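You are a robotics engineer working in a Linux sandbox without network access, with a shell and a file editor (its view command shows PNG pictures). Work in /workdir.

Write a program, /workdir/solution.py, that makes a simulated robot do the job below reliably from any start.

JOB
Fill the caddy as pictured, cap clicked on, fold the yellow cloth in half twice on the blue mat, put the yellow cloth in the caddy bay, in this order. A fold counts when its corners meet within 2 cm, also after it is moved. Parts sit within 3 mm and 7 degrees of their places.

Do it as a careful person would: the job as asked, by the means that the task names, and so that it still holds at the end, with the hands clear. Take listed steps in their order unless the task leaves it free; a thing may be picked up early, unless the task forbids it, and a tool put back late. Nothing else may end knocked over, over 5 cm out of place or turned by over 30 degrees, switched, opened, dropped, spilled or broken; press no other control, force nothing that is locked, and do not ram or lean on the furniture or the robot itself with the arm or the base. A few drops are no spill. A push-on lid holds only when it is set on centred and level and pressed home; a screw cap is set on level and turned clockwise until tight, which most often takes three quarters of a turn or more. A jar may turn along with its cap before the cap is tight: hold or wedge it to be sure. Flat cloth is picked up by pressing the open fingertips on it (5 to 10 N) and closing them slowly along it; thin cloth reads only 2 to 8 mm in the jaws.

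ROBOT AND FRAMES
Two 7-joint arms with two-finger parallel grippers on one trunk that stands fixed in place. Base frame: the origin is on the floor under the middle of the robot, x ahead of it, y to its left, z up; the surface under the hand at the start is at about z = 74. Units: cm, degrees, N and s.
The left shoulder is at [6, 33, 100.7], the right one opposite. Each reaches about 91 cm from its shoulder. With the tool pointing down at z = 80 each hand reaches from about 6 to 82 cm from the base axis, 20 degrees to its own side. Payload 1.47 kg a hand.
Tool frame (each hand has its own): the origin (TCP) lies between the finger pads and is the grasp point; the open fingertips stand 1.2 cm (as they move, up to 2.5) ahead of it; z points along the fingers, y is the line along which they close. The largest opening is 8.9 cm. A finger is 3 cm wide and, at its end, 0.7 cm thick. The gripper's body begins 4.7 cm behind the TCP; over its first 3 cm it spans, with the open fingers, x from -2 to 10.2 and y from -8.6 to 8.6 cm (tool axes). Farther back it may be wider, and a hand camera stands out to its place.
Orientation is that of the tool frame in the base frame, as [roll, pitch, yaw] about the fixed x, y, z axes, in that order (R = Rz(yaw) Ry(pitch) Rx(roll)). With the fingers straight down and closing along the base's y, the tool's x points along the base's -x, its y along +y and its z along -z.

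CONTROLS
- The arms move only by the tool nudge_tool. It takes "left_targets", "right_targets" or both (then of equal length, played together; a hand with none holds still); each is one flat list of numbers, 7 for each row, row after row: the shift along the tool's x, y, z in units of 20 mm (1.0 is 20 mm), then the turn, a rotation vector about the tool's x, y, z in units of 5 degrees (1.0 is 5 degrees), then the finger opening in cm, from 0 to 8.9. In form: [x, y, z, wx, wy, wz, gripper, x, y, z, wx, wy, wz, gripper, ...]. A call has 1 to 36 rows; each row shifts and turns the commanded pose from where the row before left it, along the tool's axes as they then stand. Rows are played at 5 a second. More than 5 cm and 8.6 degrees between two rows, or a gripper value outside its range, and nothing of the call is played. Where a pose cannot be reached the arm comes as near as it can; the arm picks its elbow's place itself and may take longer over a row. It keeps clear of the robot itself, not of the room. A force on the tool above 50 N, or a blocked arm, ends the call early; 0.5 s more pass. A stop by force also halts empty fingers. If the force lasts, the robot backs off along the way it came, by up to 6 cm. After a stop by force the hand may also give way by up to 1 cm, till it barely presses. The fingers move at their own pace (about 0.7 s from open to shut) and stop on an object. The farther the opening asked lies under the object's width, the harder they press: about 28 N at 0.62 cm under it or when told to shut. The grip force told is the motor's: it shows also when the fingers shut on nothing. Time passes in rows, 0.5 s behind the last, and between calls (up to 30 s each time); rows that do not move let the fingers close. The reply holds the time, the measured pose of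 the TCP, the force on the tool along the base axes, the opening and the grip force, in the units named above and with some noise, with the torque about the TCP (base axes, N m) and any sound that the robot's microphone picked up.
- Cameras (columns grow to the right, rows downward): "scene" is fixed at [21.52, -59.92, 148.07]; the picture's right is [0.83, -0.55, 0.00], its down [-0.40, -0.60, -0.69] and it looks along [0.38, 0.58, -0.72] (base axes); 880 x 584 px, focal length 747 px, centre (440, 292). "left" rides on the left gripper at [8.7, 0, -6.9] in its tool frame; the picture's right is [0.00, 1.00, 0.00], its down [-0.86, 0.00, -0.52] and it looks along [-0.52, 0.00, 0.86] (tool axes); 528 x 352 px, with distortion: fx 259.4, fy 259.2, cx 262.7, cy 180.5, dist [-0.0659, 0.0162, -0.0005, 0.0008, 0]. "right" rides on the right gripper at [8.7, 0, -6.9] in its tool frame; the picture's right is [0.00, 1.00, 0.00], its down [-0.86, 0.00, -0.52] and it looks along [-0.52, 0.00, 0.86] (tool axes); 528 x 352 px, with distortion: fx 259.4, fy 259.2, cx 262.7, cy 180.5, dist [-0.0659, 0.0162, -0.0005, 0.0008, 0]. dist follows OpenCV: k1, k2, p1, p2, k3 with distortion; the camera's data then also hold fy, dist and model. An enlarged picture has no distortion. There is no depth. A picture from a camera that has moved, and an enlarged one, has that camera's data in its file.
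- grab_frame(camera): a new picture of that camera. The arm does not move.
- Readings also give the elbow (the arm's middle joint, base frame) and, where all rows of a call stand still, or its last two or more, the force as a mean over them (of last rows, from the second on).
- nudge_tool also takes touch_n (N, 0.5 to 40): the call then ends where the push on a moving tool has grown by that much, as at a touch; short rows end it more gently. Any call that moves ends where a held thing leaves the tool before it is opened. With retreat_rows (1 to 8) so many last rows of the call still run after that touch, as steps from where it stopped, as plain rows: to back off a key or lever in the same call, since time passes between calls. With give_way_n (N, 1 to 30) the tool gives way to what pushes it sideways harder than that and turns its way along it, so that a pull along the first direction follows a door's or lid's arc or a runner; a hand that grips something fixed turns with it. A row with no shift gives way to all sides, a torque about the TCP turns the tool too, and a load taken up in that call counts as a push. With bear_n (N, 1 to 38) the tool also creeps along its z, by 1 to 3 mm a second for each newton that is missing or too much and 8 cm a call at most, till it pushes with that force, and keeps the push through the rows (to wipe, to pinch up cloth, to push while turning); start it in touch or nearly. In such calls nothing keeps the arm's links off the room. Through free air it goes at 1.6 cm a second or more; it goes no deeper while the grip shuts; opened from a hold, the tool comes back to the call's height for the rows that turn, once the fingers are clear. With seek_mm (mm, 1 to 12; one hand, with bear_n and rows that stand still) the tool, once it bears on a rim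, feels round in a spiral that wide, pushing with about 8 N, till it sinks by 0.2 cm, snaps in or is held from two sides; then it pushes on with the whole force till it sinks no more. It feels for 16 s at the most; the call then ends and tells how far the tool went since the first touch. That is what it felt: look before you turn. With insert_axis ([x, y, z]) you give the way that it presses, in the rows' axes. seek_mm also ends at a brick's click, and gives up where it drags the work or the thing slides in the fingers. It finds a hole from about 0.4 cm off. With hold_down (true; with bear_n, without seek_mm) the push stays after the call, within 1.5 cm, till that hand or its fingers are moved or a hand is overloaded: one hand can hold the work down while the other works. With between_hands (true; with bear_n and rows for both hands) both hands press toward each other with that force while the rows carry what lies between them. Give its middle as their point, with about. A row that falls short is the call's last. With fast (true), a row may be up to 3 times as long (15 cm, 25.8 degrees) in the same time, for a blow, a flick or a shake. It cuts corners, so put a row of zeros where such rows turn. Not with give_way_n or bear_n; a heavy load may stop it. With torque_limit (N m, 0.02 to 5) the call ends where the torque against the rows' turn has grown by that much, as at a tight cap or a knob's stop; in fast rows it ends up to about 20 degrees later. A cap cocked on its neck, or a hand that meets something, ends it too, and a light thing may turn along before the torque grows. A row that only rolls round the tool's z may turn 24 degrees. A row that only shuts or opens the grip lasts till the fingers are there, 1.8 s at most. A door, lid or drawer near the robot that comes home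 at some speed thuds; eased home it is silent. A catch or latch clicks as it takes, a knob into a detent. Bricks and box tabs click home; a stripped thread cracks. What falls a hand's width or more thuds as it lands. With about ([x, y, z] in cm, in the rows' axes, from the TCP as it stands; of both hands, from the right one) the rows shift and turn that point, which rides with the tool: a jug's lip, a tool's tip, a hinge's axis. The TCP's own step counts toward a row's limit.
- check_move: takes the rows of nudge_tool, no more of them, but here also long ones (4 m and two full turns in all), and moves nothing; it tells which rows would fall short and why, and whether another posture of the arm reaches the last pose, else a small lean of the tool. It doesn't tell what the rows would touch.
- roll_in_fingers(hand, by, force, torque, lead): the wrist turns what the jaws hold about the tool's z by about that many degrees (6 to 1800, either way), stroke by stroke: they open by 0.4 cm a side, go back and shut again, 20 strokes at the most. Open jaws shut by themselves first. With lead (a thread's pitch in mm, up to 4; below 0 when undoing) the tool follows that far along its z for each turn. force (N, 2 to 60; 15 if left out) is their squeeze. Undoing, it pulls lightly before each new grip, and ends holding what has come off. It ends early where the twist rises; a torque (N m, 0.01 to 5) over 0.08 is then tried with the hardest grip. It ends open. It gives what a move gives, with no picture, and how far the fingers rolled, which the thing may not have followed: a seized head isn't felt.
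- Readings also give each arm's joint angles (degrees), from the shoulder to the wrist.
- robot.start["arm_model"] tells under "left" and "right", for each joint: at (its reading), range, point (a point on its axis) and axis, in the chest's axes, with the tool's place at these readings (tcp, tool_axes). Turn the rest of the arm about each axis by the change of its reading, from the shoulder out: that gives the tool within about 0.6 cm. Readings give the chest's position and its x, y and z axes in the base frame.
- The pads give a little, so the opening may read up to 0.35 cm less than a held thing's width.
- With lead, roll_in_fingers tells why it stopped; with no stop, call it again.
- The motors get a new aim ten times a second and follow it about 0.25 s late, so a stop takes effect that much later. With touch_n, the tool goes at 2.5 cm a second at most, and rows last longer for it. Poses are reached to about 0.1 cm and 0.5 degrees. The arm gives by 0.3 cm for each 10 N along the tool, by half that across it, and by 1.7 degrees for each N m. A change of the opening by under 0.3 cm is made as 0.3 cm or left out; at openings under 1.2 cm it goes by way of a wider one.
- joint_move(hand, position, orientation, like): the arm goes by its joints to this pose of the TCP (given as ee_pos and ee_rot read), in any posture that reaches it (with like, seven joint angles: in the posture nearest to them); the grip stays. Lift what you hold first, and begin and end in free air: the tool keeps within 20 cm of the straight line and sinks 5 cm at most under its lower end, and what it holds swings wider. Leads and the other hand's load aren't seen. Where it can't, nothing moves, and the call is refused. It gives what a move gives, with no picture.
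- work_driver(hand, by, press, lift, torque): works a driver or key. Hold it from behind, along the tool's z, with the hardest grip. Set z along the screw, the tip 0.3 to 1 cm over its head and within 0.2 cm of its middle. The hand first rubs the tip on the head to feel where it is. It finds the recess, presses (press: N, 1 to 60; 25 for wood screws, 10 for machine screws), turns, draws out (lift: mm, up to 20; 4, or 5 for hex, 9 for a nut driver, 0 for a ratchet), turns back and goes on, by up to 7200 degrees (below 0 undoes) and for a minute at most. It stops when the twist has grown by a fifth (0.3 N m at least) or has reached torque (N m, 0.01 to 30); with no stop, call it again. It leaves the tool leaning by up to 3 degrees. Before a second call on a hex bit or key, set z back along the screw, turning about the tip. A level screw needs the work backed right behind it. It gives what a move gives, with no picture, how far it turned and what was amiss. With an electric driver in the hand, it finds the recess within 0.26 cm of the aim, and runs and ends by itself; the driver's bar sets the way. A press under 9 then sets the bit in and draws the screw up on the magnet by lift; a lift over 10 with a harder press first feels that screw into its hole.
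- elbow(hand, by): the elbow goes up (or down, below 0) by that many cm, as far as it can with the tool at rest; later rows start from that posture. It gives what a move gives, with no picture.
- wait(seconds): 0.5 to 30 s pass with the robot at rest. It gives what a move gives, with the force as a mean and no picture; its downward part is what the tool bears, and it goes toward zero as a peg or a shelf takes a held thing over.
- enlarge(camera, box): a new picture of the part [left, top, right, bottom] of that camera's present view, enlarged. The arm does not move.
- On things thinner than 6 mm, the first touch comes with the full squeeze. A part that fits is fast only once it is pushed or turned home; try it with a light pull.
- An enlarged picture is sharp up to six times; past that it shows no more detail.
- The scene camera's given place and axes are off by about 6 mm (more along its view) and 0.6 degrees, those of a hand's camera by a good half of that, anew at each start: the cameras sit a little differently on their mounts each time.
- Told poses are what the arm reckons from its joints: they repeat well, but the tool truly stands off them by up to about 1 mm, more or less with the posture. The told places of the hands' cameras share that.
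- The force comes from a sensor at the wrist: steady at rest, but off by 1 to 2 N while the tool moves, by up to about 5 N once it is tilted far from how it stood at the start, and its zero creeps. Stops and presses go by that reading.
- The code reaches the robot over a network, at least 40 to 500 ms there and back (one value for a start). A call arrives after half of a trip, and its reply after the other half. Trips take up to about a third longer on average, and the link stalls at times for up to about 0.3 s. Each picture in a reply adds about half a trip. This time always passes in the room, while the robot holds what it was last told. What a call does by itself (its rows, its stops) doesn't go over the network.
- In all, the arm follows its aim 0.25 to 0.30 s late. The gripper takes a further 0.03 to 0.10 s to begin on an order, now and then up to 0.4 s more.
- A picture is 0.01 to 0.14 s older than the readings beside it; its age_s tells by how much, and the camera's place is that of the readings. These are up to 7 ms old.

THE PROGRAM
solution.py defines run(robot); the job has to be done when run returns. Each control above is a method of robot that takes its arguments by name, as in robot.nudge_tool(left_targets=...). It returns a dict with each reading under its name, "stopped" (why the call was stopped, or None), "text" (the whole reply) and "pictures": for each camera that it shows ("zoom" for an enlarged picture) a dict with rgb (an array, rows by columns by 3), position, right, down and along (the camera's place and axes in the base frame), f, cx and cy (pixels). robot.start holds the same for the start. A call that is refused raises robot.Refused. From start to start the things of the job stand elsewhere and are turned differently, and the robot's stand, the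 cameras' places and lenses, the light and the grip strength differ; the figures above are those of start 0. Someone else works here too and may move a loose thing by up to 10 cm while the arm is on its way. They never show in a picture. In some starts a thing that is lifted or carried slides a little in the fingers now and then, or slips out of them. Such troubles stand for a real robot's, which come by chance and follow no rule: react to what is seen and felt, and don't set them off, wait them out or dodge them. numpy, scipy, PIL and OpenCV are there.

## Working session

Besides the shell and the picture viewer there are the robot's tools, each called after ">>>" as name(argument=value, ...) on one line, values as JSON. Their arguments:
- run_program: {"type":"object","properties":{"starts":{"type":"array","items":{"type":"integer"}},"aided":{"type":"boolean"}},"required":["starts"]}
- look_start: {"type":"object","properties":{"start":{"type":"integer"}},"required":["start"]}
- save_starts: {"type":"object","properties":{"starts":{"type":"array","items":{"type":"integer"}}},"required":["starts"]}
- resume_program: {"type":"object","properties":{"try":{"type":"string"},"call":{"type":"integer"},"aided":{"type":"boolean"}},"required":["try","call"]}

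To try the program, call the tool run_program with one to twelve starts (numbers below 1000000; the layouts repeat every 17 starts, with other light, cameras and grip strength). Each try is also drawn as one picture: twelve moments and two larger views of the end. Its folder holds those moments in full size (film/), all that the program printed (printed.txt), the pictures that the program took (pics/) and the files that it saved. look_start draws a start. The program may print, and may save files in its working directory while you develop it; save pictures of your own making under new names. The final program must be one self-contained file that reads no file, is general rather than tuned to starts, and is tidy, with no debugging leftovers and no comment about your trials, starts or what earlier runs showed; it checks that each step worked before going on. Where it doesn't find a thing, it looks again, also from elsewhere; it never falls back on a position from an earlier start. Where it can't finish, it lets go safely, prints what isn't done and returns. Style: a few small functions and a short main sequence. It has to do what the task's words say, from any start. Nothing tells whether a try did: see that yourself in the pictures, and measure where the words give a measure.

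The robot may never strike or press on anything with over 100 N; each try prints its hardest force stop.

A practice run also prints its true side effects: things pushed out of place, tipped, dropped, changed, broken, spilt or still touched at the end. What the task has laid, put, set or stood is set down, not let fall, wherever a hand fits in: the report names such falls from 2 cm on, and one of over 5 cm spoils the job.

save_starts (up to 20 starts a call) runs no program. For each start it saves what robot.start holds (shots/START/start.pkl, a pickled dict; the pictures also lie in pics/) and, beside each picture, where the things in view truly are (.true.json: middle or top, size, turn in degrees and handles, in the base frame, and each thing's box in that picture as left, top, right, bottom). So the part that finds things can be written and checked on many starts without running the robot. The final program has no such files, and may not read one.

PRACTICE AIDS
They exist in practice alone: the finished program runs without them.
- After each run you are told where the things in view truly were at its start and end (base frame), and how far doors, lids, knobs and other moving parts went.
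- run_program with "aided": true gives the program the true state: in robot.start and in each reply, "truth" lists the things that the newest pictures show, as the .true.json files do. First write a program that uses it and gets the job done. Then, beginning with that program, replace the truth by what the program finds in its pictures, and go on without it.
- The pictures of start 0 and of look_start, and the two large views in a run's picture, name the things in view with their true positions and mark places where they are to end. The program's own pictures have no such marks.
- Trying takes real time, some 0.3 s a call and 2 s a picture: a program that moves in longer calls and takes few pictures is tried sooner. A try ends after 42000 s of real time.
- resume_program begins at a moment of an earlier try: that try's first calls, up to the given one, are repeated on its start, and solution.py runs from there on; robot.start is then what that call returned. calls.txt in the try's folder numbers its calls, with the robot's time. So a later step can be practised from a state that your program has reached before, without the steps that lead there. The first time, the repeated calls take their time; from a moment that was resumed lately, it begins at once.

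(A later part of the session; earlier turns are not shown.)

```bash
cd /workdir && cat src/c_fill.py
```

```text
# ---------------------------------------------------------------- filling the caddy

Grasp = namedtuple("Grasp", "score point yaw lean opening")


class Bench:
    """What is known of the things on the table."""

    VIEWS = ((-3, -24, 0), (6, -30, 25), (-7, -28, -50), (-5, -12, 60), (8, -12, 0), (-6, -42, 20), (-4, 5, 0))

    def __init__(self, arms):
        self.arms, self.loose, self.seated = arms, {}, []
        shots = [Shot(arms.robot.start["pictures"][hand], np.zeros(6)) for hand in HANDS]
        for hand in HANDS:
            arms.unwind(hand, PARK[hand], 0)
        self.mat = self._find_mat(shots)
        self.cloth = self.mat + (0, 25)
        self._find_caddy()
        self.edge = find_edge(arms.look_at("right", self.mat - (13, 12), 32), self.mat)

    def _find_mat(self, shots):
        for xy in ((58, 15), (45, 15), (68, 10)):
            if find_mat(shots) is None:
                shots.append(self.arms.look_at("left", np.array(xy)))
        self.arms.park("left")
        if find_mat(shots) is None:
            raise Stuck("the mat was not found")
        return find_mat(shots)

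    def _view(self, x, y, yaw):
        return self.arms.look_at("right", np.array([self.mat[0] + x, y]), yaw=yaw)

    def _find_caddy(self):
        """Finds the caddy, the parts around it and, from three sides of it, how the right camera truly sits and sees white."""
        for views in (self.VIEWS[:3], self.VIEWS[3:], self.VIEWS):
            wide = [self._view(*view) for view in views]
            rough = match_caddy(wide, (self.mat[0], -20), 28, np.arange(-180, 180, 3.0))
            middle = on_caddy([0, 4, RIM_TOP], rough)[:2]
            near = [self.arms.look_at("right", middle, 32, yaw) for yaw in (-70, 15, 100)]
            rough = match_caddy(near, rough, 12, rough[2] + np.arange(-30, 31, 2.0))
            values, share = fit_caddy(wide + near, rough, np.zeros(6))
            print("CAL", values, share)
            if share > 0.55:
                self.arms.mount["right"], self.caddy = values[5:], values[:5]
                white = np.median([shot.colour(on_caddy(grid((0, BAY), 6, 1, FLOOR), self.caddy)) for shot in near], (0, 1, 2))
                for shot in wide + near:
                    shot.cast = self.arms.cast["right"] = white / white.mean()
                for part in (*SOCKETED, CAP):
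                    self.note(part, [match_part([shot], part, self.places(self.caddy, 42), UP) for shot in wide + near])
                return
        raise Stuck("the caddy was not found")

    def note(self, part, sightings):
        """Keeps the best of these sightings of the part; False if none is good enough."""
        best = best_of(sightings)
        print("  note", part.name, np.array([s.score for s in sightings]), best.foot, best.axis, truth(self.arms, part.name))
        if best.score > LIKELY:
            self.loose[part.name] = best
        return best.score > LIKELY

    def follow(self, shot):
        """Keeps up with the caddy, which someone may have moved; False if the picture doesn't show it."""
        caddy = follow_caddy(shot, self.caddy)
        self.caddy = self.caddy if caddy is None else caddy
        return caddy is not None

    def places(self, near, half, step=0.3):
        """Places around this one where a loose part may be: not at the leaflet, the phones or a filled socket."""
        feet = grid(near, half, step, TABLE).reshape(-1, 3)
        x, y = (feet[:, :2] - self.mat).T
        feet[(abs(x) < MAT_HALF[0]) & (abs(y) < MAT_HALF[1]), 2] = MAT_TOP
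        feet[(abs(seen_from(self.caddy, feet)) < RIM).all(1), 2] = FLOOR
        free = (x > -21.5) & ((x < 19) | (y < -23)) & ((x < RACK[0]) | (y > RACK[1]))
        for part in self.seated:
            free &= length(feet - socket_of(part, self.caddy)) > part.radius + 1
        return feet[free]

    def survey(self, wanted, first):
        """Looks over the table from one place after another till the wanted part is surely seen."""
        sightings = []
        for view in np.roll(self.VIEWS, -first, 0):
            shot = self._view(*view)
            self.follow(shot)
            places = self.places(self.caddy, 42)
            found = {part.name: match_part([shot], part, places, UP) for part in (*SOCKETED, CAP) if part not in self.seated}
            self.loose.update({name: sighting for name, sighting in found.items() if sighting.score > SURE})
            sightings.append(found[wanted.name] if found[wanted.name].score > SURE else find_part([shot], wanted, places, (25, 55)))
            if best_of(sightings).score > SURE:
                break
        if not self.note(wanted, sightings):
            raise Stuck(f"the {wanted.name} was not found")

    def obstacles(self, *but):
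        """Points on what stands about, carried on downward, since the hand comes from above."""
        tops = list(on_caddy(CADDY_POINTS[CADDY_POINTS[:, 2] == RIM_TOP], self.caddy))
        for part in (*SOCKETED, CAP):
            if part not in but and (part in self.seated or part.name in self.loose):
                _, foot, axis = (0, seat_of(part, self.caddy), UP) if part in self.seated else self.loose[part.name]
                tops += list(hull_of(part, foot, axis))
        tops += [at(self.mat + (20 + 0.35 * z, y), TABLE + z) for y in range(-24, 25, 2) for z in range(2, 27, 2)]
        tops += [at(self.mat + RACK + step * way, TABLE + 6) for step in range(20) for way in (AHEAD, -LEFT)]
        tops = np.concatenate([np.array(tops) - UP * drop for drop in (0, 1.5, 3, 4.5, 6)])
        return tops[tops[:, 2] > TABLE]

    def free_spots(self, part, points):
        """The best places to set the part down, each with a small score for room and nearness; the cap shows badly on the mat."""
        spots = self.places(self.mat + (8, -26), 21, 3.5)
        spots = spots[(length(spots - SHOULDER["right"]) < 80) & (spots[:, 0] > self.edge + 10)]
        spots = [(min(length(points - spot).min(), spot[0] - self.edge - 5, 10) / 20 - length(spot - SHOULDER["right"]) / 200, spot)
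                 for spot in spots if spot[2] <= (TABLE if part is CAP else MAT_TOP) and length(points - spot).min() > 4]
        return sorted(spots, key=lambda one: -one[0])[:25]


def seat_of(part, caddy):
    """Where the part's foot belongs."""
    return socket_of(part, caddy) + UP * (8.3 if part is CAP else 0)


def hull_of(part, foot, axis):
    """Points on rings around the part, from its foot to its top."""
    side = at(heading(angle(axis) + 90), 0)
    ring = heading(np.arange(0, 360, 30)) @ [side, np.cross(axis, side)] * part.radius
    return np.concatenate([foot + axis * height + ring for height in np.linspace(0, part.height, 5)])


def clearance(points, position, axes, opening):
    """The least distance from the hand to the points; below 0, how deep one of them lies in it."""
    local = (points - position) @ axes
    local[:, 1] = abs(local[:, 1])
    pad, tip = opening / 2, fingertip(opening)
    boxes = np.array([[(-1.5, pad - 0.3, tip - 1.5), (1.5, pad + 0.8, tip)],
                      [(-1.5, pad - 0.3, tip - 3.8), (1.5, pad + 1.5, tip - 1.5)],
                      [(-1.9, -9, -4.7), (1.9, pad + 3.6, tip - 3.8)],
                      [(-2.2, -9, -9), (10.5, max(pad + 4.2, 6.5), -4.7)],
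                      [(-7, -9, -30), (11, 7, -9)]])
    gaps = np.maximum(boxes[:, :1] - local, local - boxes[:, 1:])
    return (length(np.maximum(gaps, 0)) + np.minimum(gaps.max(-1), 0)).min()


def tilted(yaw, tilt):
    return tool_axes(yaw, heading(yaw) * tilt)


def rate_grasp(points, point, yaw, tilt, opening):
    """The right hand's grasp with a score: above 0 if it is in reach and has room, the higher the easier it is."""
    outward = angle(point - SHOULDER["right"])
    turn, lean, axes = wrap(yaw - outward), heading(yaw) * tilt, tilted(yaw, tilt)
    wrist = point - WRIST_BACK * axes[:, 2] - SHOULDER["right"]
    usable = abs(turn) < 155 and length(wrist[:2]) > 20 and reaches("right", at(point, CARRY), lean)
    room = min(clearance(points, point, axes, opening), 1.2) if usable else -9
    awkward = abs(turn - 30) / 600 + abs(tilt) / 120
    return Grasp(room - abs(room) * awkward, point, outward + turn, lean, opening)


def roomiest_grasp(points, point, tilt, opening):
    return best_of(rate_grasp(points, point, yaw, tilt, opening) for yaw in range(0, 360, 10))


def plan_grasps(bench, part):
    """How to hold the standing part where it is and in its seat; tilt and height are the same for both."""
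    foot, seat = bench.loose[part.name].foot, seat_of(part, bench.caddy)
    around, beside = bench.obstacles(part), bench.obstacles(part, SPRAY if part is CAP else part)
    for room in (WIDE, SNUG):
        plans = [(roomiest_grasp(around, foot + UP * hold, tilt, 2 * part.radius + room),
                  roomiest_grasp(beside, seat + UP * hold, tilt, 2 * part.radius + SNUG), hold)
                 for hold in part.holds for tilt in range(0, 46, 5)]
        pick, place, hold = max(plans, key=lambda plan: min(plan[0].score, plan[1].score) - plan[2] / 30)
        print("PLAN", part.name, pick, place, hold)
        if pick.score > (0 if room == WIDE else -0.4) and place.score > -0.7:
            return pick, place, hold
    raise Stuck(f"there is no room for the hand at the {part.name}")


def look_down(arms, xy, yaw, z=TABLE + 15):
    """A slanting picture of what is under the right hand's fingers."""
    lean = lean_to_reach("right", at(xy, z))
    arms.go("right", dict(p=at(xy - lean * 0.12, z), yaw=yaw, lean=lean, grip=OPEN))
    return arms.look("right")


def locate(bench, part, swing):
    """Looks at the loose part closely from two sides; False if it isn't there."""
    _, foot, axis = bench.loose[part.name]
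    middle = foot + axis * part.height / 2
    outward = angle(middle - SHOULDER["right"])
    shots = [look_down(bench.arms, middle[:2], outward + swing + turn) for turn in (-45, 45)]
    found = bench.note(part, [find_part(shots, part, bench.places(middle, 7), range(12, 80, 8))])
    if found and part is CAP:
        tell_cap_ends(bench, shots[1])
    return found


def tell_cap_ends(bench, shot):
    """Looks at the cap's upper or far end: if that is dark, it is the open one, the cap's foot."""
    score, foot, axis = bench.loose[CAP.name]
    middle, half = foot + axis * CAP.height / 2, CAP.height / 2
    if axis[2] < 1:
        axis = axis * np.sign(axis[2] or axis @ (middle - SHOULDER["right"]))
        shot = look_down(bench.arms, middle[:2], angle(axis))
    facing = part_frames(shot, middle[None], axis[None])[0, 0]
    end, side = shot.colour(middle + np.array([axis * half + UP * 0.3, facing * CAP.radius])).sum(1)
    print("ENDS", end, side, axis)
    axis = -axis if end < 0.65 * side else axis
    bench.loose[CAP.name] = Sighting(score, middle - axis * half, axis)


def holds(arms, part):
    return abs(arms.width("right") - 2 * part.radius + 0.3) < 0.65


def over(grasp, z):
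    return dict(p=at(grasp.point, z), yaw=grasp.yaw, lean=grasp.lean)


def let_go(arms, opening):
    arms.go("right", dict(z=arms.position("right")[2] + 0.05), dict(grip=opening), {}, arms.above("right", CARRY), step=3)


def height_to_pass(points, held, xy, axes, opening):
    """The least z of the TCP at which the hand has room and the held points (tool axes) pass over what stands below."""
    hanging = held @ axes.T
    below = length(points[:, None, :2] - xy - hanging[:, :2]) < 1.4
    z = np.max(points[:, 2:] - hanging[:, 2], where=below, initial=RIM_TOP - hanging[:, 2].min()) + 2
    return next((z for z in np.arange(z, CARRY) if clearance(points, at(xy, z), axes, opening) > 0.8), CARRY)


def way_across(points, hull, pick, place):
    """Waypoints from over one grasp to over the other, kept low so that a part that slips has not far to fall."""
    held, shares = (hull - pick.point) @ tool_axes(pick.yaw, pick.lean), np.linspace(0, 1, 13)
    steps = np.linspace(*[(*grasp.point[:2], grasp.yaw, grasp.lean @ heading(grasp.yaw)) for grasp in (pick, place)], len(shares))
    ways = []
    for bow in (0, 6, -6):
        xys = steps[:, :2] + np.outer(np.sin(np.pi * shares) * bow, across(unit(steps[-1, :2] - steps[0, :2])))
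        zs = maximum_filter1d([height_to_pass(points, held, xy, tilted(*step[2:]), pick.opening) for xy, step in zip(xys, steps)], 3)
        way = [dict(p=at(xy, z), yaw=yaw, lean=heading(yaw) * tilt) for xy, z, (yaw, tilt) in zip(xys, zs, steps[:, 2:])]
        ways.append((zs.mean() + abs(bow) / 6 + sum(not reaches("right", stop["p"], stop["lean"]) for stop in way), way))
    return min(ways, key=lambda one: one[0])[1]


def carry(bench, part, pick, place):
    """Comes down on the part from above, grips it and carries it over its new place."""
    arms, way = bench.arms, way_across(bench.obstacles(part), hull_of(part, *bench.loose[part.name][1:]), pick, place)
    print("WAY", np.array([stop["p"][2] - TABLE for stop in way]).round(1))
    arms.go("right", dict(over(pick, TABLE + 16), grip=pick.opening), dict(z=max(pick.point[2] + 3, TABLE + part.height + 3.5)))
    if not arms.go("right", dict(p=pick.point), step=1.5, touch_n=4):
        raise Upset("the hand met something")
    arms.go("right", dict(p=pick.point), dict(grip=2 * part.radius - 1.3))
    print("  held", arms.width("right"), arms.position("right") - pick.point, arms.force("right"))
    if not holds(arms, part):
        raise Upset("the part is not in the fingers")
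    along(arms, part, way)


def along(arms, part, way):
    arms.go("right", way[0], {}, *way[1:], step=3)


def set_down(arms, grasp):
    """Lowers the part, which is over the grasp's place, till it bears and lets it go."""
    arms.go("right", dict(z=grasp.point[2] + 2.5), step=3)
    arms.go("right", dict(z=grasp.point[2] - 0.8), step=0.6, touch_n=3)
    print("  set down", arms.position("right") - grasp.point, arms.width("right"))
    let_go(arms, grasp.opening)


def grasp_fallen(points, part, foot, axis, goal):
    """The best grasp of the fallen part from which a tilt of the hand makes its axis rise by the goal; and that tilt."""
    rise, floor = np.degrees(np.arcsin(axis[2])), hull_of(part, foot, axis)[:, 2].min()
    turns = [(turn, 1) for turn in range(0, 360, 10)] if rise == -90 else [(0, 1), (180, -1)]
    turns += [(90, 0), (-90, 0)] if part is POT and goal == rise else []
    plans = [(Grasp(-9, *[None] * 4), None)]
    for (turn, way), tilt, share in product(turns, range(-30, 61, 10), (0.55, 0.75, 0.35) if part.height > 5 else (0.55,)):
        yaw, spot = angle(axis) + turn, foot + axis * max(part.height * share, 1.8)
        axes, new_tilt = tilted(yaw, tilt), tilt + way * (goal - rise)
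        for sink in (min(spot[2] - floor, part.radius) - 0.25, 0.7 if way else -1.1) if -30 <= new_tilt <= 60 else ():
            point = spot + UP * (1.5 * abs(axes[2, 0]) - sink) - axes[:, 2] * fingertip(2 * part.radius)
            plans.append((rate_grasp(points, point, yaw, tilt, 2 * part.radius + 1), new_tilt))
    return max(plans, key=lambda plan: plan[0].score)


def turn_over(bench, part):
    """Stands a fallen part up or, if there is no room for that, lays it down where there is."""
    points, (_, foot, axis) = bench.obstacles(part), bench.loose[part.name]
    for goal in (90, 0):
        (pick, tilt), plans = grasp_fallen(points, part, foot, axis, goal), []
        for (bonus, spot), yaw in product(bench.free_spots(part, points), range(0, 360, 20)) if pick.score > 0 else ():
            swing = tilted(yaw, tilt) @ tool_axes(pick.yaw, pick.lean).T
            new_axis = UP if goal else at((swing @ axis)[:2], 0)
            new_foot = spot if goal else spot + UP * part.radius - new_axis * part.height / 2
            place = rate_grasp(points, new_foot + swing @ (pick.point - foot), yaw, tilt, pick.opening)
            if place.score > 0 and (goal or grasp_fallen(points, part, new_foot, new_axis, 90)[0].score > 0.3):
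                plans.append(place._replace(score=place.score + bonus))
        if plans:
            print("STAND", part.name, goal, pick, best_of(plans))
            carry(bench, part, pick, best_of(plans))
            set_down(bench.arms, best_of(plans))
            return bench.arms.unwind("right", PARK["right"], 0)
    roll_out(bench, part)


def presses_on(points, spot):
    """Ways to put the shut fingertips on this spot; leaning ones bear with a corner."""
    return [rate_grasp(points, spot - tilted(yaw, tilt) @ (-1.3 * (tilt > 0), 0, fingertip(0)), yaw, tilt, 0)
            for yaw, tilt in product(range(0, 360, 10), range(0, 46, 5))]


def roll_out(bench, part):
    """Rolls a lying part that is too close to something toward its freer side, under the shut fingertips."""
    arms, points, (_, foot, axis) = bench.arms, bench.obstacles(part), bench.loose[part.name]
    aside = max((at(heading(angle(axis) + turn), 0) for turn in (90, -90)),
                key=lambda side: grasp_fallen(points, part, foot + 2 * side, axis, 0)[0].score)
    top = foot + UP * part.radius + aside * max(1.7 - part.radius, 0)
    press = max((press for share in (0.5, 0.3, 0.7) for press in presses_on(points, top + axis * part.height * share)),
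                key=lambda press: press.score + 0.3 * abs(heading(press.yaw) @ aside[:2]))
    print("ROLL", part.name, aside, press)
    if press.score < -0.3:
        raise Stuck(f"the fallen {part.name} is out of reach")
    arms.go("right", dict(over(press, TABLE + 16), grip=0), dict(z=press.point[2] + 2))
    arms.go("right", dict(z=press.point[2] - 0.6), step=0.5, touch_n=2)
    arms.go("right", dict(p=arms.position("right") + aside * 1.6 * part.radius - UP * 0.1), step=0.5)
    arms.rise("right")


def lower_into_seat(bench, part, grasp, hold):
    """Lowers the held part into its seat, after a look that shows the seat still under it; True if it comes to bear in there."""
    arms, seat = bench.arms, grasp.point - UP * hold
    for back in (None, 0, 10, 16):
        if back is not None:
            seat = seat_of(part, bench.caddy)
            arms.go("right", dict(z=CARRY), dict(over(grasp, CARRY), xy=seat[:2] + unit(bench.caddy[:2] - seat[:2]) * back), step=3)
        seen = bench.follow(arms.look("right"))
        print("OVER", seen, bench.caddy, truth(arms, "white caddy"), truth(arms, part.name), arms.position("right"), "#%d" % NPIC[0])
        if not holds(arms, part):
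            raise Upset("the part is not in the fingers")
        if not seen or length(seat_of(part, bench.caddy) - seat) > 1:
            continue
        goal = seat_of(part, bench.caddy) + UP * hold
        arms.go("right", dict(xy=goal[:2]), dict(p=goal + UP * 3.4), step=3)
        arms.go("right", dict(p=goal - UP * 0.6), step=0.6, touch_n=6)
        print("  down", arms.position("right") - goal, arms.force("right"), arms.reply["stopped"] is not None)
        if arms.position("right")[2] > goal[2] + 0.6:
            arms.go("right", {}, {}, bear_n=8, seek_mm=4, insert_axis=[float(v) for v in -tool_axes(grasp.yaw, grasp.lean)[2]])
            print("  seek", arms.position("right") - goal, arms.reply["stopped"], arms.reply["time"])
        rest = arms.position("right")[2] - goal[2]
        if rest < (0.6 if part is CAP else 1.2):
            return rest > -0.42
    return False


def push_till_click(arms, force):
    """Pushes down with this force, or till the arm is blocked, unless the click has been heard."""
    for _ in range(2):
        if not arms.clicked and arms.force("right")[2] < 0.8 * force:
            with suppress(Upset):
                arms.go("right", dict(z=arms.state("right")[2] - 0.05 * force), step=0.25, touch_n=force)
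            print("  press", arms.position("right"), arms.force("right"), arms.clicked, truth(arms, "cap"))


def press_cap(bench):
    """Pushes the cap home with the shut fingertips on its top."""
    arms = bench.arms
    press = best_of(presses_on(bench.obstacles(CAP, SPRAY), seat_of(CAP, bench.caddy) + UP * CAP.height))
    arms.go("right", dict(over(press, CARRY + 1), grip=0.6), dict(z=press.point[2] + 2))
    arms.go("right", dict(z=press.point[2] - 0.5), step=0.6, touch_n=4)
    push_till_click(arms, 40)
    arms.rise("right")


def is_seated(bench, part):
    """Whether a slanting look from one side or another shows the part upright in its seat."""
    outward = angle(seat_of(part, bench.caddy) - SHOULDER["right"])
    for turn in (70, -70, 0, 140):
        shot = look_down(bench.arms, seat_of(part, bench.caddy)[:2] + heading(outward + turn) * 3, outward + turn, CARRY + 1)
        bench.follow(shot)
        seat = seat_of(part, bench.caddy)
        score, foot, _ = match_part([shot], part, grid(seat, 1.2, 0.3, seat[2]), UP, hidden=0 if part is CAP else 2.2)
        print("SEATED", part.name, round(score, 2), foot - seat, seat, truth(bench.arms, part.name), bench.arms.reply["time"])
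        if score > LIKELY - 0.1 and length(foot - seat) < 0.8:
            return True
    return False


def carry_to_seat(bench, part):
    """Takes the standing part to its seat, or, if it won't go in, to a free place."""
    arms = bench.arms
    pick, place, hold = plan_grasps(bench, part)
    try:
        carry(bench, part, pick, place)
        if lower_into_seat(bench, part, place, hold):
            if part is CAP:
                push_till_click(arms, 28)
            return let_go(arms, place.opening)
    except Upset:
        if not holds(arms, part):
            raise
    points = bench.obstacles(part)
    aside = best_of((roomiest_grasp(points, spot + UP * hold, length(pick.lean), pick.opening)
                     for _, spot in bench.free_spots(part, points)[:5]), default=pick)
    print("ASIDE", aside)
    arms.go("right", dict(z=CARRY), over(aside, CARRY), step=3)
    set_down(arms, aside)


def recover(arms, part):
    """After an upset: lowers what the right hand still holds till it bears, lets go and straightens the arm."""
    if holds(arms, part):
        arms.go("right", dict(z=TABLE + 1), step=1.5, touch_n=3)
    let_go(arms, max(2 * part.radius + 1, arms.grip["right"]))
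    arms.unwind("right", PARK["right"], 0)


def put_in_caddy(bench, part):
    bench.arms.clicked = False
    for attempt in range(10):
        try:
            bench.survey(part, attempt)
            if not locate(bench, part, (0, 30, -30)[attempt % 3]):
                continue
            if bench.loose[part.name].axis[2] < 1:
                turn_over(bench, part)
                continue
            carry_to_seat(bench, part)
        except Upset as upset:
            print("UPSET", upset, bench.arms.position("right"), truth(bench.arms, part.name))
            recover(bench.arms, part)
        if is_seated(bench, part):
            return bench.seated.append(part)
    raise Stuck(f"the {part.name} is not in its place")


def fill_caddy(bench):
    for part in (*SOCKETED, CAP):
        put_in_caddy(bench, part)
    for _ in range(2):
        if not bench.arms.clicked:
            press_cap(bench)
    if not bench.arms.clicked:
        raise Stuck("the cap did not click on")
```

```bash
cd /workdir && cat src/d_cloth.py src/z_main.py; cat dev/dbg.py dev/x0.py
```

```text
# ---------------------------------------------------------------- handling cloth

SIDE, LAYER = 29.5, 0.13
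OVERHANG, BITE = 1.9, 0.5
Pinch = namedtuple("Pinch", "spot yaw lean")


def see_cloth(bench, z=MAT_TOP + 0.1, distance=46):
    """The cloth's outline, from a picture that has all of it; looks elsewhere if it isn't where it was left."""
    arms = bench.arms
    for elsewhere in ((0, 18), (0, -8), (-5, -25), (5, 28), (8, -30), (-8, 0), (0, 18)):
        hand = "left" if bench.cloth[1] > work_place(bench)[1] + 21 else "right"
        arms.park_all_but(hand)
        cloth = Cloth(arms.look_at(hand, bench.cloth, distance), bench.cloth, z)
        print("  SEE", cloth.middle, "area %.0f w %.2f d %.2f full %.3f turn %.1f" % (cloth.area, cloth.width, cloth.depth, cloth.fullness, cloth.turn), own(arms), arms.reply["time"], time.strftime("%H:%M"), "#%d" % NPIC[0])
        whole = length(cloth.middle - bench.cloth) < max(0.46 * distance - max(cloth.depth, cloth.width) / 2, 3)
        bench.cloth = cloth.middle if cloth.area > 20 else bench.mat + elsewhere
        if cloth.area > 80 and whole:
            return cloth
    raise Stuck("the cloth was not found")


def is_even(bench, packet, fringe):
    """Whether the upper layers of the folded cloth, just seen, end within so much of its outline."""
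    measured = packet.fringe(bench.arms.enlarge(packet.shot, grid(packet.middle, 10.5, 21, packet.z)))
    print("  fringe %.2f" % measured, own(bench.arms))
    return measured < fringe


def work_place(bench):
    """The near right corner of the square in which the cloth is spread: in reach, and clear of the caddy."""
    near = max(bench.mat[0] - 19, 32)
    x, y, z = bench.obstacles().T
    beside = (x < near + 30) & (z > TABLE + 1) & (y < bench.mat[1]) & (x < bench.mat[0] + 18)
    room = np.where(x > near + 21, 2.5, np.where(z > TABLE + 5, 6.5, 3))
    return np.array([near, np.max(y + room, where=beside, initial=max(bench.mat[1] - 17.5, near - 54, -8))])


def pinch_at(hand, spot, yaw):
    """A pinch that is in reach; it leans only along its ridge, so that both fingertips bear alike."""
    outward = angle(spot - SHOULDER[hand][:2])
    return Pinch(spot, outward + wrap(yaw - outward), lean_to_reach(hand, at(spot, MAT_TOP + 5), heading(yaw)))


def is_free(bench, hand, pinch):
    """Whether the pinch lies on the table, suits the arm and leaves the hand room."""
    axes = tool_axes(pinch.yaw, pinch.lean)
    return (pinch.spot[0] > bench.edge + 2.3 and abs(pinch.yaw - angle(pinch.spot - SHOULDER[hand][:2])) < 160
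            and length(pinch.lean) < 36 and clearance(bench.obstacles(), at(pinch.spot, MAT_TOP) - 2.4 * axes[:, 2], axes, 4) > 0)


def ways_down(pinches, opening=4, height=LAYER):
    """The waypoints that set the open fingertips on the cloth; leaning ones bear with a corner."""
    ways = {}
    for hand, (spot, yaw, lean) in pinches.items():
        axes = tool_axes(yaw, lean)
        middle = spot + unit(lean) * min(length(lean) / 8, 1)
        point = at(middle, MAT_TOP + height + 0.1 + 1.5 * abs(axes[2, 0])) - axes[:, 2] * fingertip(opening - 1)
        ways[hand] = [dict(p=point + 9 * UP, yaw=yaw, lean=lean, grip=opening), dict(p=point + 0.9 * UP), dict(p=point)]
    return ways


def press_on_cloth(arms, pinches, force=7, **fingers):
    arms.park_all_but(*pinches)
    arms.move(ways_down(pinches, **fingers))
    arms.move({hand: [{}] * 4 for hand in pinches}, bear_n=force)


def has_cloth(arms, hand):
    return arms.grip[hand] == 0 and arms.width(hand) > 0.8 * LAYER


def check_hold(arms, hands):
    if not all(has_cloth(arms, hand) for hand in hands):
        raise Upset("the cloth is not in the fingers")


def pinch_up(arms, pinches, height):
    """Pinches a ridge of cloth with each hand and lifts it."""
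    press_on_cloth(arms, pinches)
    arms.move({hand: [dict(grip=0)] for hand in pinches})
    arms.move({hand: [dict(z=arms.position(hand)[2] + 1.5), {}] for hand in pinches}, step=1)
    print("  pinched", W(arms, pinches), own(arms))
    check_hold(arms, pinches)
    arms.move({hand: [arms.above(hand, arms.position(hand)[2] + height)] for hand in pinches}, step=2.5)


def release(arms, hands, shift):
    arms.move({hand: [dict(grip=2), dict(p=arms.position(hand) + at(shift, 1), grip=4), arms.above(hand, TABLE + 10)]
               for hand in hands}, step=3)


def carry_between(arms, middle, span, stops, yaws=(90, 90), **options):
    """Takes both hands, span apart, through stops: how far ahead of the middle, how high and how turned."""
    ways = {}
    for hand, side, yaw in zip(HANDS, (0.5, -0.5), yaws):
        ways[hand] = []
        for x, z, turn in stops:
            point = placed([x, side * span, TABLE + z], np.r_[middle, turn])
            lean = lean_to_reach(hand, point, None if turn else AHEAD)
            ways[hand].append(dict(p=point - at(lean, 0) * 0.045, yaw=yaw + turn, lean=lean))
    arms.move(ways, **options)
    check_hold(arms, HANDS)


def lay_out(bench, hand):
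    """Lifts the cloth that hangs from this hand clear of everything and draws it out on the mat."""
    arms, corner = bench.arms, work_place(bench)
    first, last = ((22, 30), (9, 4)) if hand == "left" else ((4, 16), (22, 6))
    points = at(corner + first, TABLE + 37), at(corner + last, TABLE + 4)
    arms.go(hand, arms.above(hand, TABLE + 40), *[dict(p=point, yaw=25, lean=lean_to_reach(hand, point)) for point in points], step=3.5)
    release(arms, [hand], (0, 0))
    bench.cloth = corner + (14, 14)


def let_cloth_go(bench):
    """After a mishap: opens and clears the hands; one that holds the cloth aloft lays it out first."""
    arms = bench.arms
    keeper = next((hand for hand in HANDS if has_cloth(arms, hand) and arms.position(hand)[2] > TABLE + 8), None)
    for hand in HANDS:
        if hand != keeper:
            arms.go(hand, dict(z=arms.position(hand)[2] + 0.5), dict(grip=max(arms.grip[hand], 4)), {})
    arms.park_all_but(keeper)
    if keeper:
        lay_out(bench, keeper)


# ---------------------------------------------------------------- spreading the cloth

def drag_corner(bench, pinch):
    """Slides a corner of the heap over the mat, which draws an edge out of the heap."""
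    print("DRAG", pinch, work_place(bench))
    press_on_cloth(bench.arms, {"left": pinch})
    bench.arms.go("left", dict(xy=work_place(bench) + (4, 3.5), yaw=25, lean=UPRIGHT), step=2.5, bear_n=6)
    bench.arms.rise("left")
    bench.cloth = work_place(bench) + (11, SIDE / 2)


def draw_out(bench, cloth, chance):
    """Picks the cloth up by a corner that stands well out, or else by its middle, and lays it out."""
    grips = [(length(cloth.ring[index] - cloth.middle) / 10 - abs(cloth.angles[index] - 90) / 40, *cloth.grip_at(index, way))
             for index in cloth.corners if cloth.angles[index] < 160 for way in (1, -1)]
    grips += [(-9, cloth.middle, along) for along in (AHEAD, LEFT)]
    plans = []
    for (score, spot, along), hand, way in product(grips, HANDS, (1, -1)):
        pinch = pinch_at(hand, spot, angle(along * way))
        awkward = length(pinch.lean) / 25 + abs(pinch.yaw - 25) / 300 + max(abs(spot[1] - SHOULDER[hand][1]) - 40, 0) / 10
        plans.append((score - awkward + chance(), hand, pinch))
    for _, hand, pinch in sorted(plans, key=lambda plan: -plan[0]):
        if is_free(bench, hand, pinch):
            print("DRAW", hand, pinch)
            pinch_up(bench.arms, {hand: pinch}, 3)
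            return lay_out(bench, hand)
    raise Stuck("the cloth lies out of reach")


def corner_pinch(hand, cloth, corner, way):
    """A pinch along the edge that leaves this corner or, if that is out of reach, along its other edge; and the yaw to carry it in."""
    spot, along = cloth.grip_at(corner, way)
    pinch = pinch_at(hand, spot, angle(-along if hand == "left" else along))
    spot, along = cloth.grip_at(corner, -way)
    other = pinch_at(hand, spot, pinch.yaw - 90 + (angle(along) - pinch.yaw) % 180 - 90)
    return (other, 0) if length(pinch.lean) > max(length(other.lean), 12) else (pinch, 90)


def doubt_about_edge(cloth, first, second, facing):
    """How unlikely it is that these two corners, anticlockwise, have one whole edge of the cloth between them."""
    chord = cloth.ring[second] - cloth.ring[first]
    span, path = length(chord), (second - first) % len(cloth.ring) * cloth.STEP
    if not 16 < span < 32 or path > len(cloth.ring) * cloth.STEP / 2 + 3 or cloth.angles[[first, second]].max() > 140:
        return np.inf
    odd = np.maximum(abs(cloth.angles[[first, second]] - 95) - 10, 0).sum() / 60
    return odd + max((29 - span) / 23, 3.5 * (span - 30.3), 0) + (path - span) / 7 + 1.5 * across(unit(chord)) @ heading(facing)


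def keep_apart(pinches):
    """Whether the nearer hand stays clear of the arm that reaches past it."""
    chord, far = pinches["left"].spot - pinches["right"].spot, max(HANDS, key=lambda hand: pinches[hand].spot[0])
    beside = chord @ across(unit(pinches[far].spot - SHOULDER[far][:2]))
    return length(chord) > 18 and beside > 10 or length(chord) > 23.5 and beside > 2


def plan_spread(bench, cloth, facing, chance):
    """Pinches for both hands at the ends of an edge, best of one that faces this way, and the yaws to carry them in; or None."""
    plans = []
    for first, second in product(cloth.corners, repeat=2):
        doubt = doubt_about_edge(cloth, first, second, facing)
        if doubt < 4:
            right, left = sorted(((first, 1), (second, -1)), key=lambda end: cloth.ring[end[0]] @ (0.6, 1))
            pinches, yaws = zip(corner_pinch("left", cloth, *left), corner_pinch("right", cloth, *right))
            plans.append((doubt + sum(length(pinch.lean) for pinch in pinches) / 25 + chance(), pinches, yaws))
    for _, pinches, yaws in sorted(plans, key=lambda plan: plan[0]):
        chord, by_hand = pinches[0].spot - pinches[1].spot, dict(zip(HANDS, pinches))
        askew = max(abs(wrap(pinch.yaw + 90 - yaw - angle(chord))) for pinch, yaw in zip(pinches, yaws))
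        if keep_apart(by_hand) and askew < 75 and all(is_free(bench, *one) for one in by_hand.items()) and bench.arms.can(ways_down(by_hand)):
            print("SPREAD", facing, "doubt %.2f" % _, pinches, yaws, length(chord))
            return by_hand, yaws


def spread(bench, pinches, yaws, reach):
    """Lifts the cloth by one edge, pulls that taut and lays it out so far away from the robot."""
    arms, middle = bench.arms, work_place(bench) + (0, SIDE / 2)
    pinch_up(arms, pinches, 5)
    bench.cloth = middle + (11, 0)
    carry_between(arms, middle, min(length(pinches["left"].spot - pinches["right"].spot), 25), [(3, 31, 0)], yaws, step=3.5)
    carry_between(arms, middle, SIDE, [(3, 31, 0)], yaws, step=0.4, touch_n=1.5)
    span = arms.position("left")[1] - arms.position("right")[1] - 0.8
    print("  taut", span, own(arms))
    carry_between(arms, middle, min(span, SIDE - 2), [(-3, 28.5, 0), (20, 13, 0), (reach, 3.8, 0)], yaws, step=2.5)
    release(arms, HANDS, AHEAD)


def is_flat(cloth):
    """Whether the cloth lies spread with its near corners out; its far edge may be turned over."""
    corners = [seen_from(np.r_[cloth.middle, cloth.turn], cloth.ring[cloth.corner(cloth.turn + way * 135)])
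               - np.array([-cloth.depth, way * cloth.width]) / 2 for way in (1, -1)]
    return cloth.is_rectangle((28.6, 30.6), (24.3, 30.6), 0.935) and length(corners).max() < 1.7


def flatten(bench, dice):
    """Spreads the cloth on the mat, going by what each look shows, and tells its outline when it lies flat."""
    facing, heaped, skew = None, 0, 0.1
    for turn in range(24):
        def chance():
            return dice.normal() * min(0.1 * turn + 0.05, 0.6)

        cloth = see_cloth(bench)
        if is_flat(cloth):
            print("  skew %.2f" % cloth.skew())
            if cloth.skew() < skew or turn > 18:
                return cloth
            facing, skew = 180, skew + 0.6
        ROUNDS[0] += 1
        if ROUNDS[0] > PARAM.get("rounds", 99): raise Stuck("too many rounds")
        heaped = heaped + 1 if cloth.area < 480 else 0
        spot, along = cloth.grip_at(cloth.corner(-135), 1)
        corner = pinch_at("left", spot - 0.6 * along, angle(along))
        try:
            if cloth.area < 240 and cloth.fullness < 0.8 and spot[1] > work_place(bench)[1] + 13 and is_free(bench, "left", corner):
                drag_corner(bench, corner)
                facing, heaped = -60, 0
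                continue
            hemmed = cloth.area > 480 and max(cloth.width, cloth.depth) < 28.6
            facing = facing or (-90 if hemmed else 90 if cloth.width < cloth.depth - 2 else 180)
            layered = heaped > 2 or heaped and cloth.fullness > 0.9
            bench.arms.park_all_but("right")
            plan = None if layered else plan_spread(bench, cloth, facing, chance)
            if plan:
                spread(bench, *plan, 24.5 if cloth.area > 600 else 26.5)
                facing = None
            else:
                draw_out(bench, cloth, chance)
                facing, heaped = -60, 0
        except Upset as upset:
            print("UPSET", upset, W(bench.arms), own(bench.arms))
            let_cloth_go(bench)
    raise Stuck("the cloth could not be spread")


# ---------------------------------------------------------------- folding the cloth and laying it in the bay

def fold_once(bench, cloth):
    """Pinches up the middles of both side edges, so that the halves hang together, and lays them down to the left."""
    arms, pinches = bench.arms, {}
    for hand, way in zip(HANDS, (-1, 1)):
        corner = cloth.corner(cloth.turn - way * 135)
        forward = unit(cloth.walk(corner, way * SIDE / 2) - cloth.walk(corner, way * 1))
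        spot = cloth.ring[corner] + forward * (SIDE / 2 - 0.42) + way * across(forward) * 1.5
        pinches[hand] = pinch_at(hand, spot, angle(across(forward)))
    print("FOLD1", pinches)
    arms.park("right")
    pinch_up(arms, pinches, 12.5)
    span = length(arms.position("left") - arms.position("right")) + 0.6
    middle = np.array([bench.edge + 1.8 + SIDE / 2, max(work_place(bench)[1], 0) + SIDE / 2 + 1])
    bench.cloth = middle - (0, SIDE / 4)
    carry_between(arms, middle, span, [(3, 19, turn) for turn in range(0, -91, -15)], step=2.5)
    carry_between(arms, middle, span, [(17.5, 17.5, -90), (17.5, 17, -90)], step=2)
    print("  hangs", own(arms))
    carry_between(arms, middle, span, [(16.5, 16.2, -90), (13, 15, -90)], step=1.5)
    carry_between(arms, middle, span, [(9, 12.5, -90), (4, 8, -90), (0, 3.4, -90)], step=2)
    release(arms, HANDS, 0.8 * LEFT)
    strip = see_cloth(bench)
    if not strip.is_rectangle((14, 15.3), (29.2, 30.8), 0.94):
        raise Upset("the first fold is not even")
    return strip


def slide(bench, middle, turn, goal, spin, layers):
    """Presses on the folded cloth, which lies so turned, slides its middle to the goal and spins it there."""
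    arms, back = bench.arms, unit(SHOULDER["left"][:2] - middle)
    spot = next((spot for spot in middle + np.outer([0, 1, 2], back) if reaches("left", at(spot, MAT_TOP + 5), UPRIGHT)), middle + 3 * back)
    press_on_cloth(arms, {"left": pinch_at("left", spot, turn + 90)}, 4, opening=6.5, height=layers * LAYER)
    offset = arms.state("left")[:2] - middle
    print("SLIDE", middle, turn, goal, spin, arms.state("left")[:6])
    stops = [dict(xy=placed(offset, np.r_[goal, part]), yaw=90 + turn + part) for part in (0, spin / 2, spin)]
    arms.go("left", *stops, {}, step=1, bear_n=4)
    arms.rise("left")
    bench.cloth = goal


def bring_to_edge(bench, cloth, layers, depth):
    """Slides the folded cloth till it lies square with its near end just over the table's edge; tells its pose."""
    aim = bench.edge - OVERHANG + SIDE / layers
    for _ in range(6):
        middle = cloth.middle + heading(cloth.turn) * (cloth.depth - depth) / 2
        if abs(middle[0] - aim) < 0.35 and abs(cloth.turn) < 3:
            return np.r_[middle, cloth.turn]
        slide(bench, middle, cloth.turn, np.array([aim + 0.25 * np.sign(aim - middle[0]), middle[1]]), -cloth.turn, layers)
        cloth = see_cloth(bench, MAT_TOP + layers * 0.1, 28 + 28 / layers)
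        if not cloth.is_rectangle((13.8, 16.4), (depth - 2.2, depth + 0.8), 0.87):
            break
    raise Upset("the cloth does not lie square at the table's edge")


def by_fingertip(point, yaw, lean, opening=0):
    """The waypoint that brings the lower fingertip to this point."""
    axes = tool_axes(yaw, lean)
    upward = axes[:, 1] * np.sign(axes[2, 1])
    return dict(p=point + upward * opening / 2 - axes[:, 2] * fingertip(opening), yaw=yaw, lean=lean, grip=opening)


def hang_at(hand, point, yaw, inward, tilt=0):
    """The waypoint for the shut fingertips at this point; they lean at least so far inward, and more to be in reach."""
    axis = inward if inward @ unit(point[:2] - SHOULDER[hand][:2]) > 0.5 else None
    rough = by_fingertip(point, yaw, lean_to_reach(hand, point + 2.4 * UP, axis, inward * tilt))
    return by_fingertip(point, yaw, lean_to_reach(hand, rough["p"] + (1, 0, 0), axis, inward * tilt))


def under_edge(edge, y, tilt):
    """Waypoints that bring one finger down in front of the table and up under the cloth that hangs over its edge."""
    opening, under = 3.1 / np.sin(np.radians(tilt)), min(1.2 * np.tan(np.radians(tilt)) - 1.6, -0.55)
    stops = [(-3, 7, opening), (-3, -2.1, opening), (under, -2.1, opening), (under, -0.7, opening)]
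    stops += [(-0.4, 0.6, gap) for gap in np.linspace(opening, 1.8, 5)]
    return [by_fingertip(np.array([edge + x, y, TABLE + z]), 90, AHEAD * tilt, gap) for x, z, gap in stops]


def flattest_tilt(bench, hand, y):
    """How far the hand can lean at the table's edge before its arm meets the robot's body."""
    return next((tilt for tilt in range(45, 24, -5) if bench.arms.can({hand: under_edge(bench.edge - 1.2, y, tilt)})), 22)


def grip_at_edge(bench, hand, y, layers):
    """Grips the cloth where it hangs over the table's edge, the hand as flat as the robot's body allows; False if it is amiss."""
    arms = bench.arms
    arms.park_all_but(hand)
    arms.rise(hand)
    arms.go(hand, by_fingertip(np.array([bench.edge + 3, y, CARRY - 2]), 90, AHEAD * 10, 6))
    if flattest_tilt(bench, hand, y) < 35:
        arms.unwind(hand, arms.position(hand), 90, splay=60)
    way = under_edge(bench.edge, y, flattest_tilt(bench, hand, y))
    print("EDGE", hand, y, round(way[0]["lean"][0]), own(arms))
    arms.go(hand, *way[:2], step=3)
    arms.go(hand, *way[2:], {}, step=0.8)
    print("  under", arms.force(hand), own(arms))
    arms.go(hand, dict(grip=0))
    print("  gripped", W(arms, [hand]), own(arms))
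    if 1.4 * LAYER < arms.width(hand) < (layers + 1.8) * LAYER:
        arms.go(hand, dict(p=arms.position(hand) + (2, 0, 3)), step=1.5)
        print("  freed", W(arms, [hand]), own(arms))
        return True
    arms.go(hand, *way[::-1], step=1.5)
    return False


def take_over_edge(bench, cloth, layers, hand, aside):
    """Takes all layers of the folded cloth by its near end, so far right of its middle; tells the pose it lay in."""
    depth = cloth.depth
    for _ in range(3):
        pose = bring_to_edge(bench, cloth, layers, depth)
        if grip_at_edge(bench, hand, placed([-SIDE / layers, -aside], pose)[1], layers):
            return pose
        cloth = see_cloth(bench, MAT_TOP + layers * 0.1, 28 + 28 / layers)
    raise Upset("the cloth could not be taken at the table's edge")


def slip_out(arms, hand, outward):
    """Opens the hand and draws its outer finger out from under the cloth's edge."""
    point = arms.position(hand)
    arms.go(hand, *[dict(p=point + at(outward * 0.5, 0.25) * gap, grip=gap) for gap in (1.3, 1.8, 2.3)], {}, step=0.6)
    arms.go(hand, arms.above(hand, TABLE + 12), step=2.5)


def pat_down(bench, spot):
    """Presses on the twice folded cloth at this spot near its corners, where the upper layers may stand up."""
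    arms, press = bench.arms, best_of(presses_on(bench.obstacles(), spot + UP * 4 * LAYER))
    print("PAT", press, own(arms))
    if press.score > 0:
        arms.park_all_but("right")
        arms.go("right", dict(over(press, TABLE + 16), grip=0), dict(z=press.point[2] + 2))
        arms.go("right", dict(p=press.point), {}, dict(z=press.point[2] + 2), step=1)
        print("  patted", own(arms))


def fold_again(bench, strip, slack):
    """Takes the strip by its near end and lays that on its far end."""
    arms, hand, aside = bench.arms, "left" if bench.edge > 37 else "right", 1.7
    pose = take_over_edge(bench, strip, 2, hand, aside)
    end = pose[0] - bench.edge + BITE - 0.85
    stops = [(4.5 - end, 4, 20, 0), (0, 5, 0, 1), (7, 5, -5, 2), (end - 2, 3.3, -10, 2), (end, 2.1, -20, 2)]
    way = [hang_at(hand, placed([x, -aside, TABLE + z], pose), 90 + turns * pose[2], AHEAD, tilt) for x, z, tilt, turns in stops]
    bench.cloth = placed([SIDE / 4, 0], pose)
    arms.go(hand, *way, step=1.5)
    print("  placed", W(arms, [hand]), arms.state(hand)[:6], own(arms))
    check_hold(arms, [hand])
    slip_out(arms, hand, AHEAD)
    pat_down(bench, placed([SIDE / 2 - 2.5, 2.5 - SIDE / 4, MAT_TOP], pose))
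    packet = see_cloth(bench, MAT_TOP + 0.4, 34)
    print("PACKET pose", pose, "strip", strip.depth, strip.width, "extent", seen_from(pose, packet.ring).min(0), seen_from(pose, packet.ring).max(0), own(arms))
    overshoot = -seen_from(pose, packet.ring)[:, 0].min()
    if overshoot > 0.3 + slack or not (packet.is_rectangle(*[(14, 15.6 + slack)] * 2, 0.92 - slack / 20) and is_even(bench, packet, 1.35 + slack)):
        raise Upset("the second fold is not even")
    return packet


def turn_open_side(bench, packet):
    """Turns the twice folded cloth on the mat so that its open side faces the robot."""
    slide(bench, packet.middle, packet.turn, np.array([bench.edge + 11, packet.middle[1] + 1.5]), -90 - packet.turn, 4)
    return see_cloth(bench, MAT_TOP + 0.4, 34)


def way_into_bay(bench, aside):
    """Waypoints for the right hand, which holds the hanging packet: over the bay, down in it and taut back across; and the way inward."""
    bay, hanging = on_caddy([0, BAY, FLOOR], bench.caddy), SIDE / 2 - OVERHANG + BITE
    outward = angle(bay - SHOULDER["right"])
    yaw = outward + 55 + min(wrap(bench.caddy[2] + np.array([0, 90, 180]) - outward + 35), key=abs)
    inward, end = heading(yaw - 90), SIDE / 4 - hanging + 1.35
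    stops = [(6.1, hanging + 14, 0), (6.1, hanging + 3, 0), (7, hanging + 1.2, 0), (8.3, hanging + 1, 0), (8.3, hanging + 0.4, 0),
             (3, hanging - 1, 8), (end + 2, 0.62 * hanging, 18), (end, 4.5, 26), (end, 1.6, 30)]
    return [hang_at("right", bay + at(inward * x - heading(yaw) * (aside - 0.7), z), yaw, inward, tilt) for x, z, tilt in stops], inward


def lay_in_bay(bench, packet, slack):
    """Takes the twice folded cloth by its open near side, close to its corners, and draws it down into the bay."""
    arms, aside = bench.arms, 3
    bench.follow(arms.look_at("right", bench.caddy[:2], 38))
    y = take_over_edge(bench, packet, 4, "right", aside)[1] - aside
    arms.go("right", *[hang_at("right", np.array([bench.edge + x, y, TABLE + z]), 90, AHEAD, tilt)
                       for x, z, tilt in ((4, 7, 25), (6, 12, 10), (7, 28, 0))], step=2)
    arms.go("right", way_into_bay(bench, aside)[0][0], step=3)
    print("  over", W(arms, ["right"]), arms.state("right")[:6], own(arms), bench.caddy)
    check_hold(arms, ["right"])
    seen = bench.follow(arms.look("right"))
    print("  caddy", seen, bench.caddy, truth(arms, "white caddy"))
    way, inward = way_into_bay(bench, aside)
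    bench.cloth = on_caddy([0, BAY, FLOOR], bench.caddy)[:2]
    arms.go("right", *way[:2], {}, {}, step=3)
    arms.go("right", *way[2:], step=1.5)
    print("  laid", W(arms, ["right"]), arms.state("right")[:6], own(arms))
    slip_out(arms, "right", -inward)
    pat_down(bench, at(bench.cloth - (inward + across(inward)) * (SIDE / 4 - 2.7), FLOOR))
    packet = see_cloth(bench, FLOOR + 0.4, 34)
    bench.follow(packet.shot)
    off = seen_from(bench.caddy, packet.middle) - (0, BAY)
    print("BAY off", off, "inward", (packet.middle - on_caddy([0, BAY, FLOOR], bench.caddy)[:2]) @ np.array([inward, across(inward)]).T, own(arms))
    if abs(off).max() > 2.5 + slack or not (packet.is_rectangle(*[(13.5 - slack, 16.2 + slack)] * 2, 0.88 - slack / 20) and is_even(bench, packet, 1.2 + slack)):
        raise Upset("the cloth does not lie folded in the bay")


def fold_and_stow(bench):
    """Folds the cloth twice and lays it in the bay; where a step turns out amiss, spreads it and begins again."""
    dice = np.random.default_rng(0)
    for attempt in range(PARAM.get("attempts", 6)):
        try:
            strip = fold_once(bench, flatten(bench, dice))
            packet = fold_again(bench, strip, 0.15 * attempt)
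            return lay_in_bay(bench, turn_open_side(bench, packet), 0.15 * attempt)
        except Upset as upset:
            print("UPSET", upset, W(bench.arms), own(bench.arms))
            let_cloth_go(bench)
    raise Stuck("the cloth does not lie folded in the bay")


# ---------------------------------------------------------------- the job

def clear_hands(arms):
    """Lowers whatever a hand still holds till it bears, lets go and parks both hands."""
    for hand in HANDS:
        if arms.width(hand) > arms.grip[hand] + 1.4 * LAYER:
            arms.go(hand, dict(z=TABLE + 3), step=1.5, touch_n=3)
            arms.go(hand, dict(grip=min(arms.width(hand) + 2, OPEN)), {})
    arms.park_all_but()


def run(robot):
    arms = Arms(robot)
    undone = ["filling the caddy", "folding the cloth twice and laying it in the bay"]
    try:
        bench = Bench(arms)
        for step in (fill_caddy, fold_and_stow):
            step(bench)
            undone.pop(0)
    except (Stuck, Upset, robot.Refused) as trouble:
        print(f"Not done: {'; '.join(undone)} ({trouble})")
    try:
        clear_hands(arms)
    except (Upset, robot.Refused) as trouble:
        print(f"The hands may not be clear ({trouble})")

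import builtins, time
np.set_printoptions(precision=2, suppress=True, linewidth=250, legacy='1.25')
def print(*a,**k):
    with open('log.txt','a') as f: builtins.print(*a,file=f,**k)
_TRUTH={}; NPIC=[-1]; ROUNDS=[0]
def _spy(robot):
    class R:
        start=robot.start; Refused=robot.Refused
        def __getattr__(s,n):
            def f(**k):
                r=getattr(robot,n)(**k)
                if n=='grab_frame' and k['camera']!='scene': NPIC[0]+=1
                for t in r.get('truth') or []: _TRUTH[t['name']]=t
                if r.get('stopped') and 'as much as was asked' not in r['stopped']: print('   !!',r['time'],r['stopped'][:110])
                for l in r.get('text','').split('\n'):
                    if l.startswith('heard') or 'out of reach' in l or 'short' in l: print('   !!',r.get('time'),l[:150])
                return r
            return f
    for t in robot.start.get('truth') or []: _TRUTH[t['name']]=t
    return R()
def truth(arms,name):
    for n,t in _TRUTH.items():
        if name in n: return [t.get('centre') or t.get('top'),t.get('yaw'),t.get('tilt')]
def own(arms):
    t=_TRUTH.get('yellow cloth')
    if not t: return ''
    c=np.array(t['own_corners']); d=c[:,None]-c
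    return '|'+' '.join('%.1f,%.1f,%.1f'%(p[0],p[1],p[2]-74) for p in c)+'| gap %.1f/%.1f'%(length(d[...,:2]).max(),length(d).max())
PARAM={}
def C(): return np.array(_TRUTH['yellow cloth']['own_corners'])
def W(arms,hands=HANDS): return ' '.join('%s w%.2f f%.0f Fz%.0f'%(h[0],arms.width(h),arms.reply[h+'_finger_force'],arms.force(h)[2]) for h in hands)
def strip():
    "left end, right end of the free edge; unit left; unit ahead"
    c=C()[:,:2]; o=np.argsort(c[:,1]); r,l=c[o[:2]].mean(0),c[o[2:]].mean(0); e=unit(l-r); return l,r,e,-across(e)
def tipat(q,z,yaw,lean,w=3):
    axes=tool_axes(yaw,lean); return at(q,z+1.5*abs(axes[2,0]))-axes[:,2]*fingertip(w)
def stamp(arms,s=''): print('##',s,'sim',arms.reply['time'],time.strftime('%H:%M:%S'))
def zoom(arms,h,box=(174,190,354,310)): arms.robot.enlarge(camera=h,box=list(box))
```

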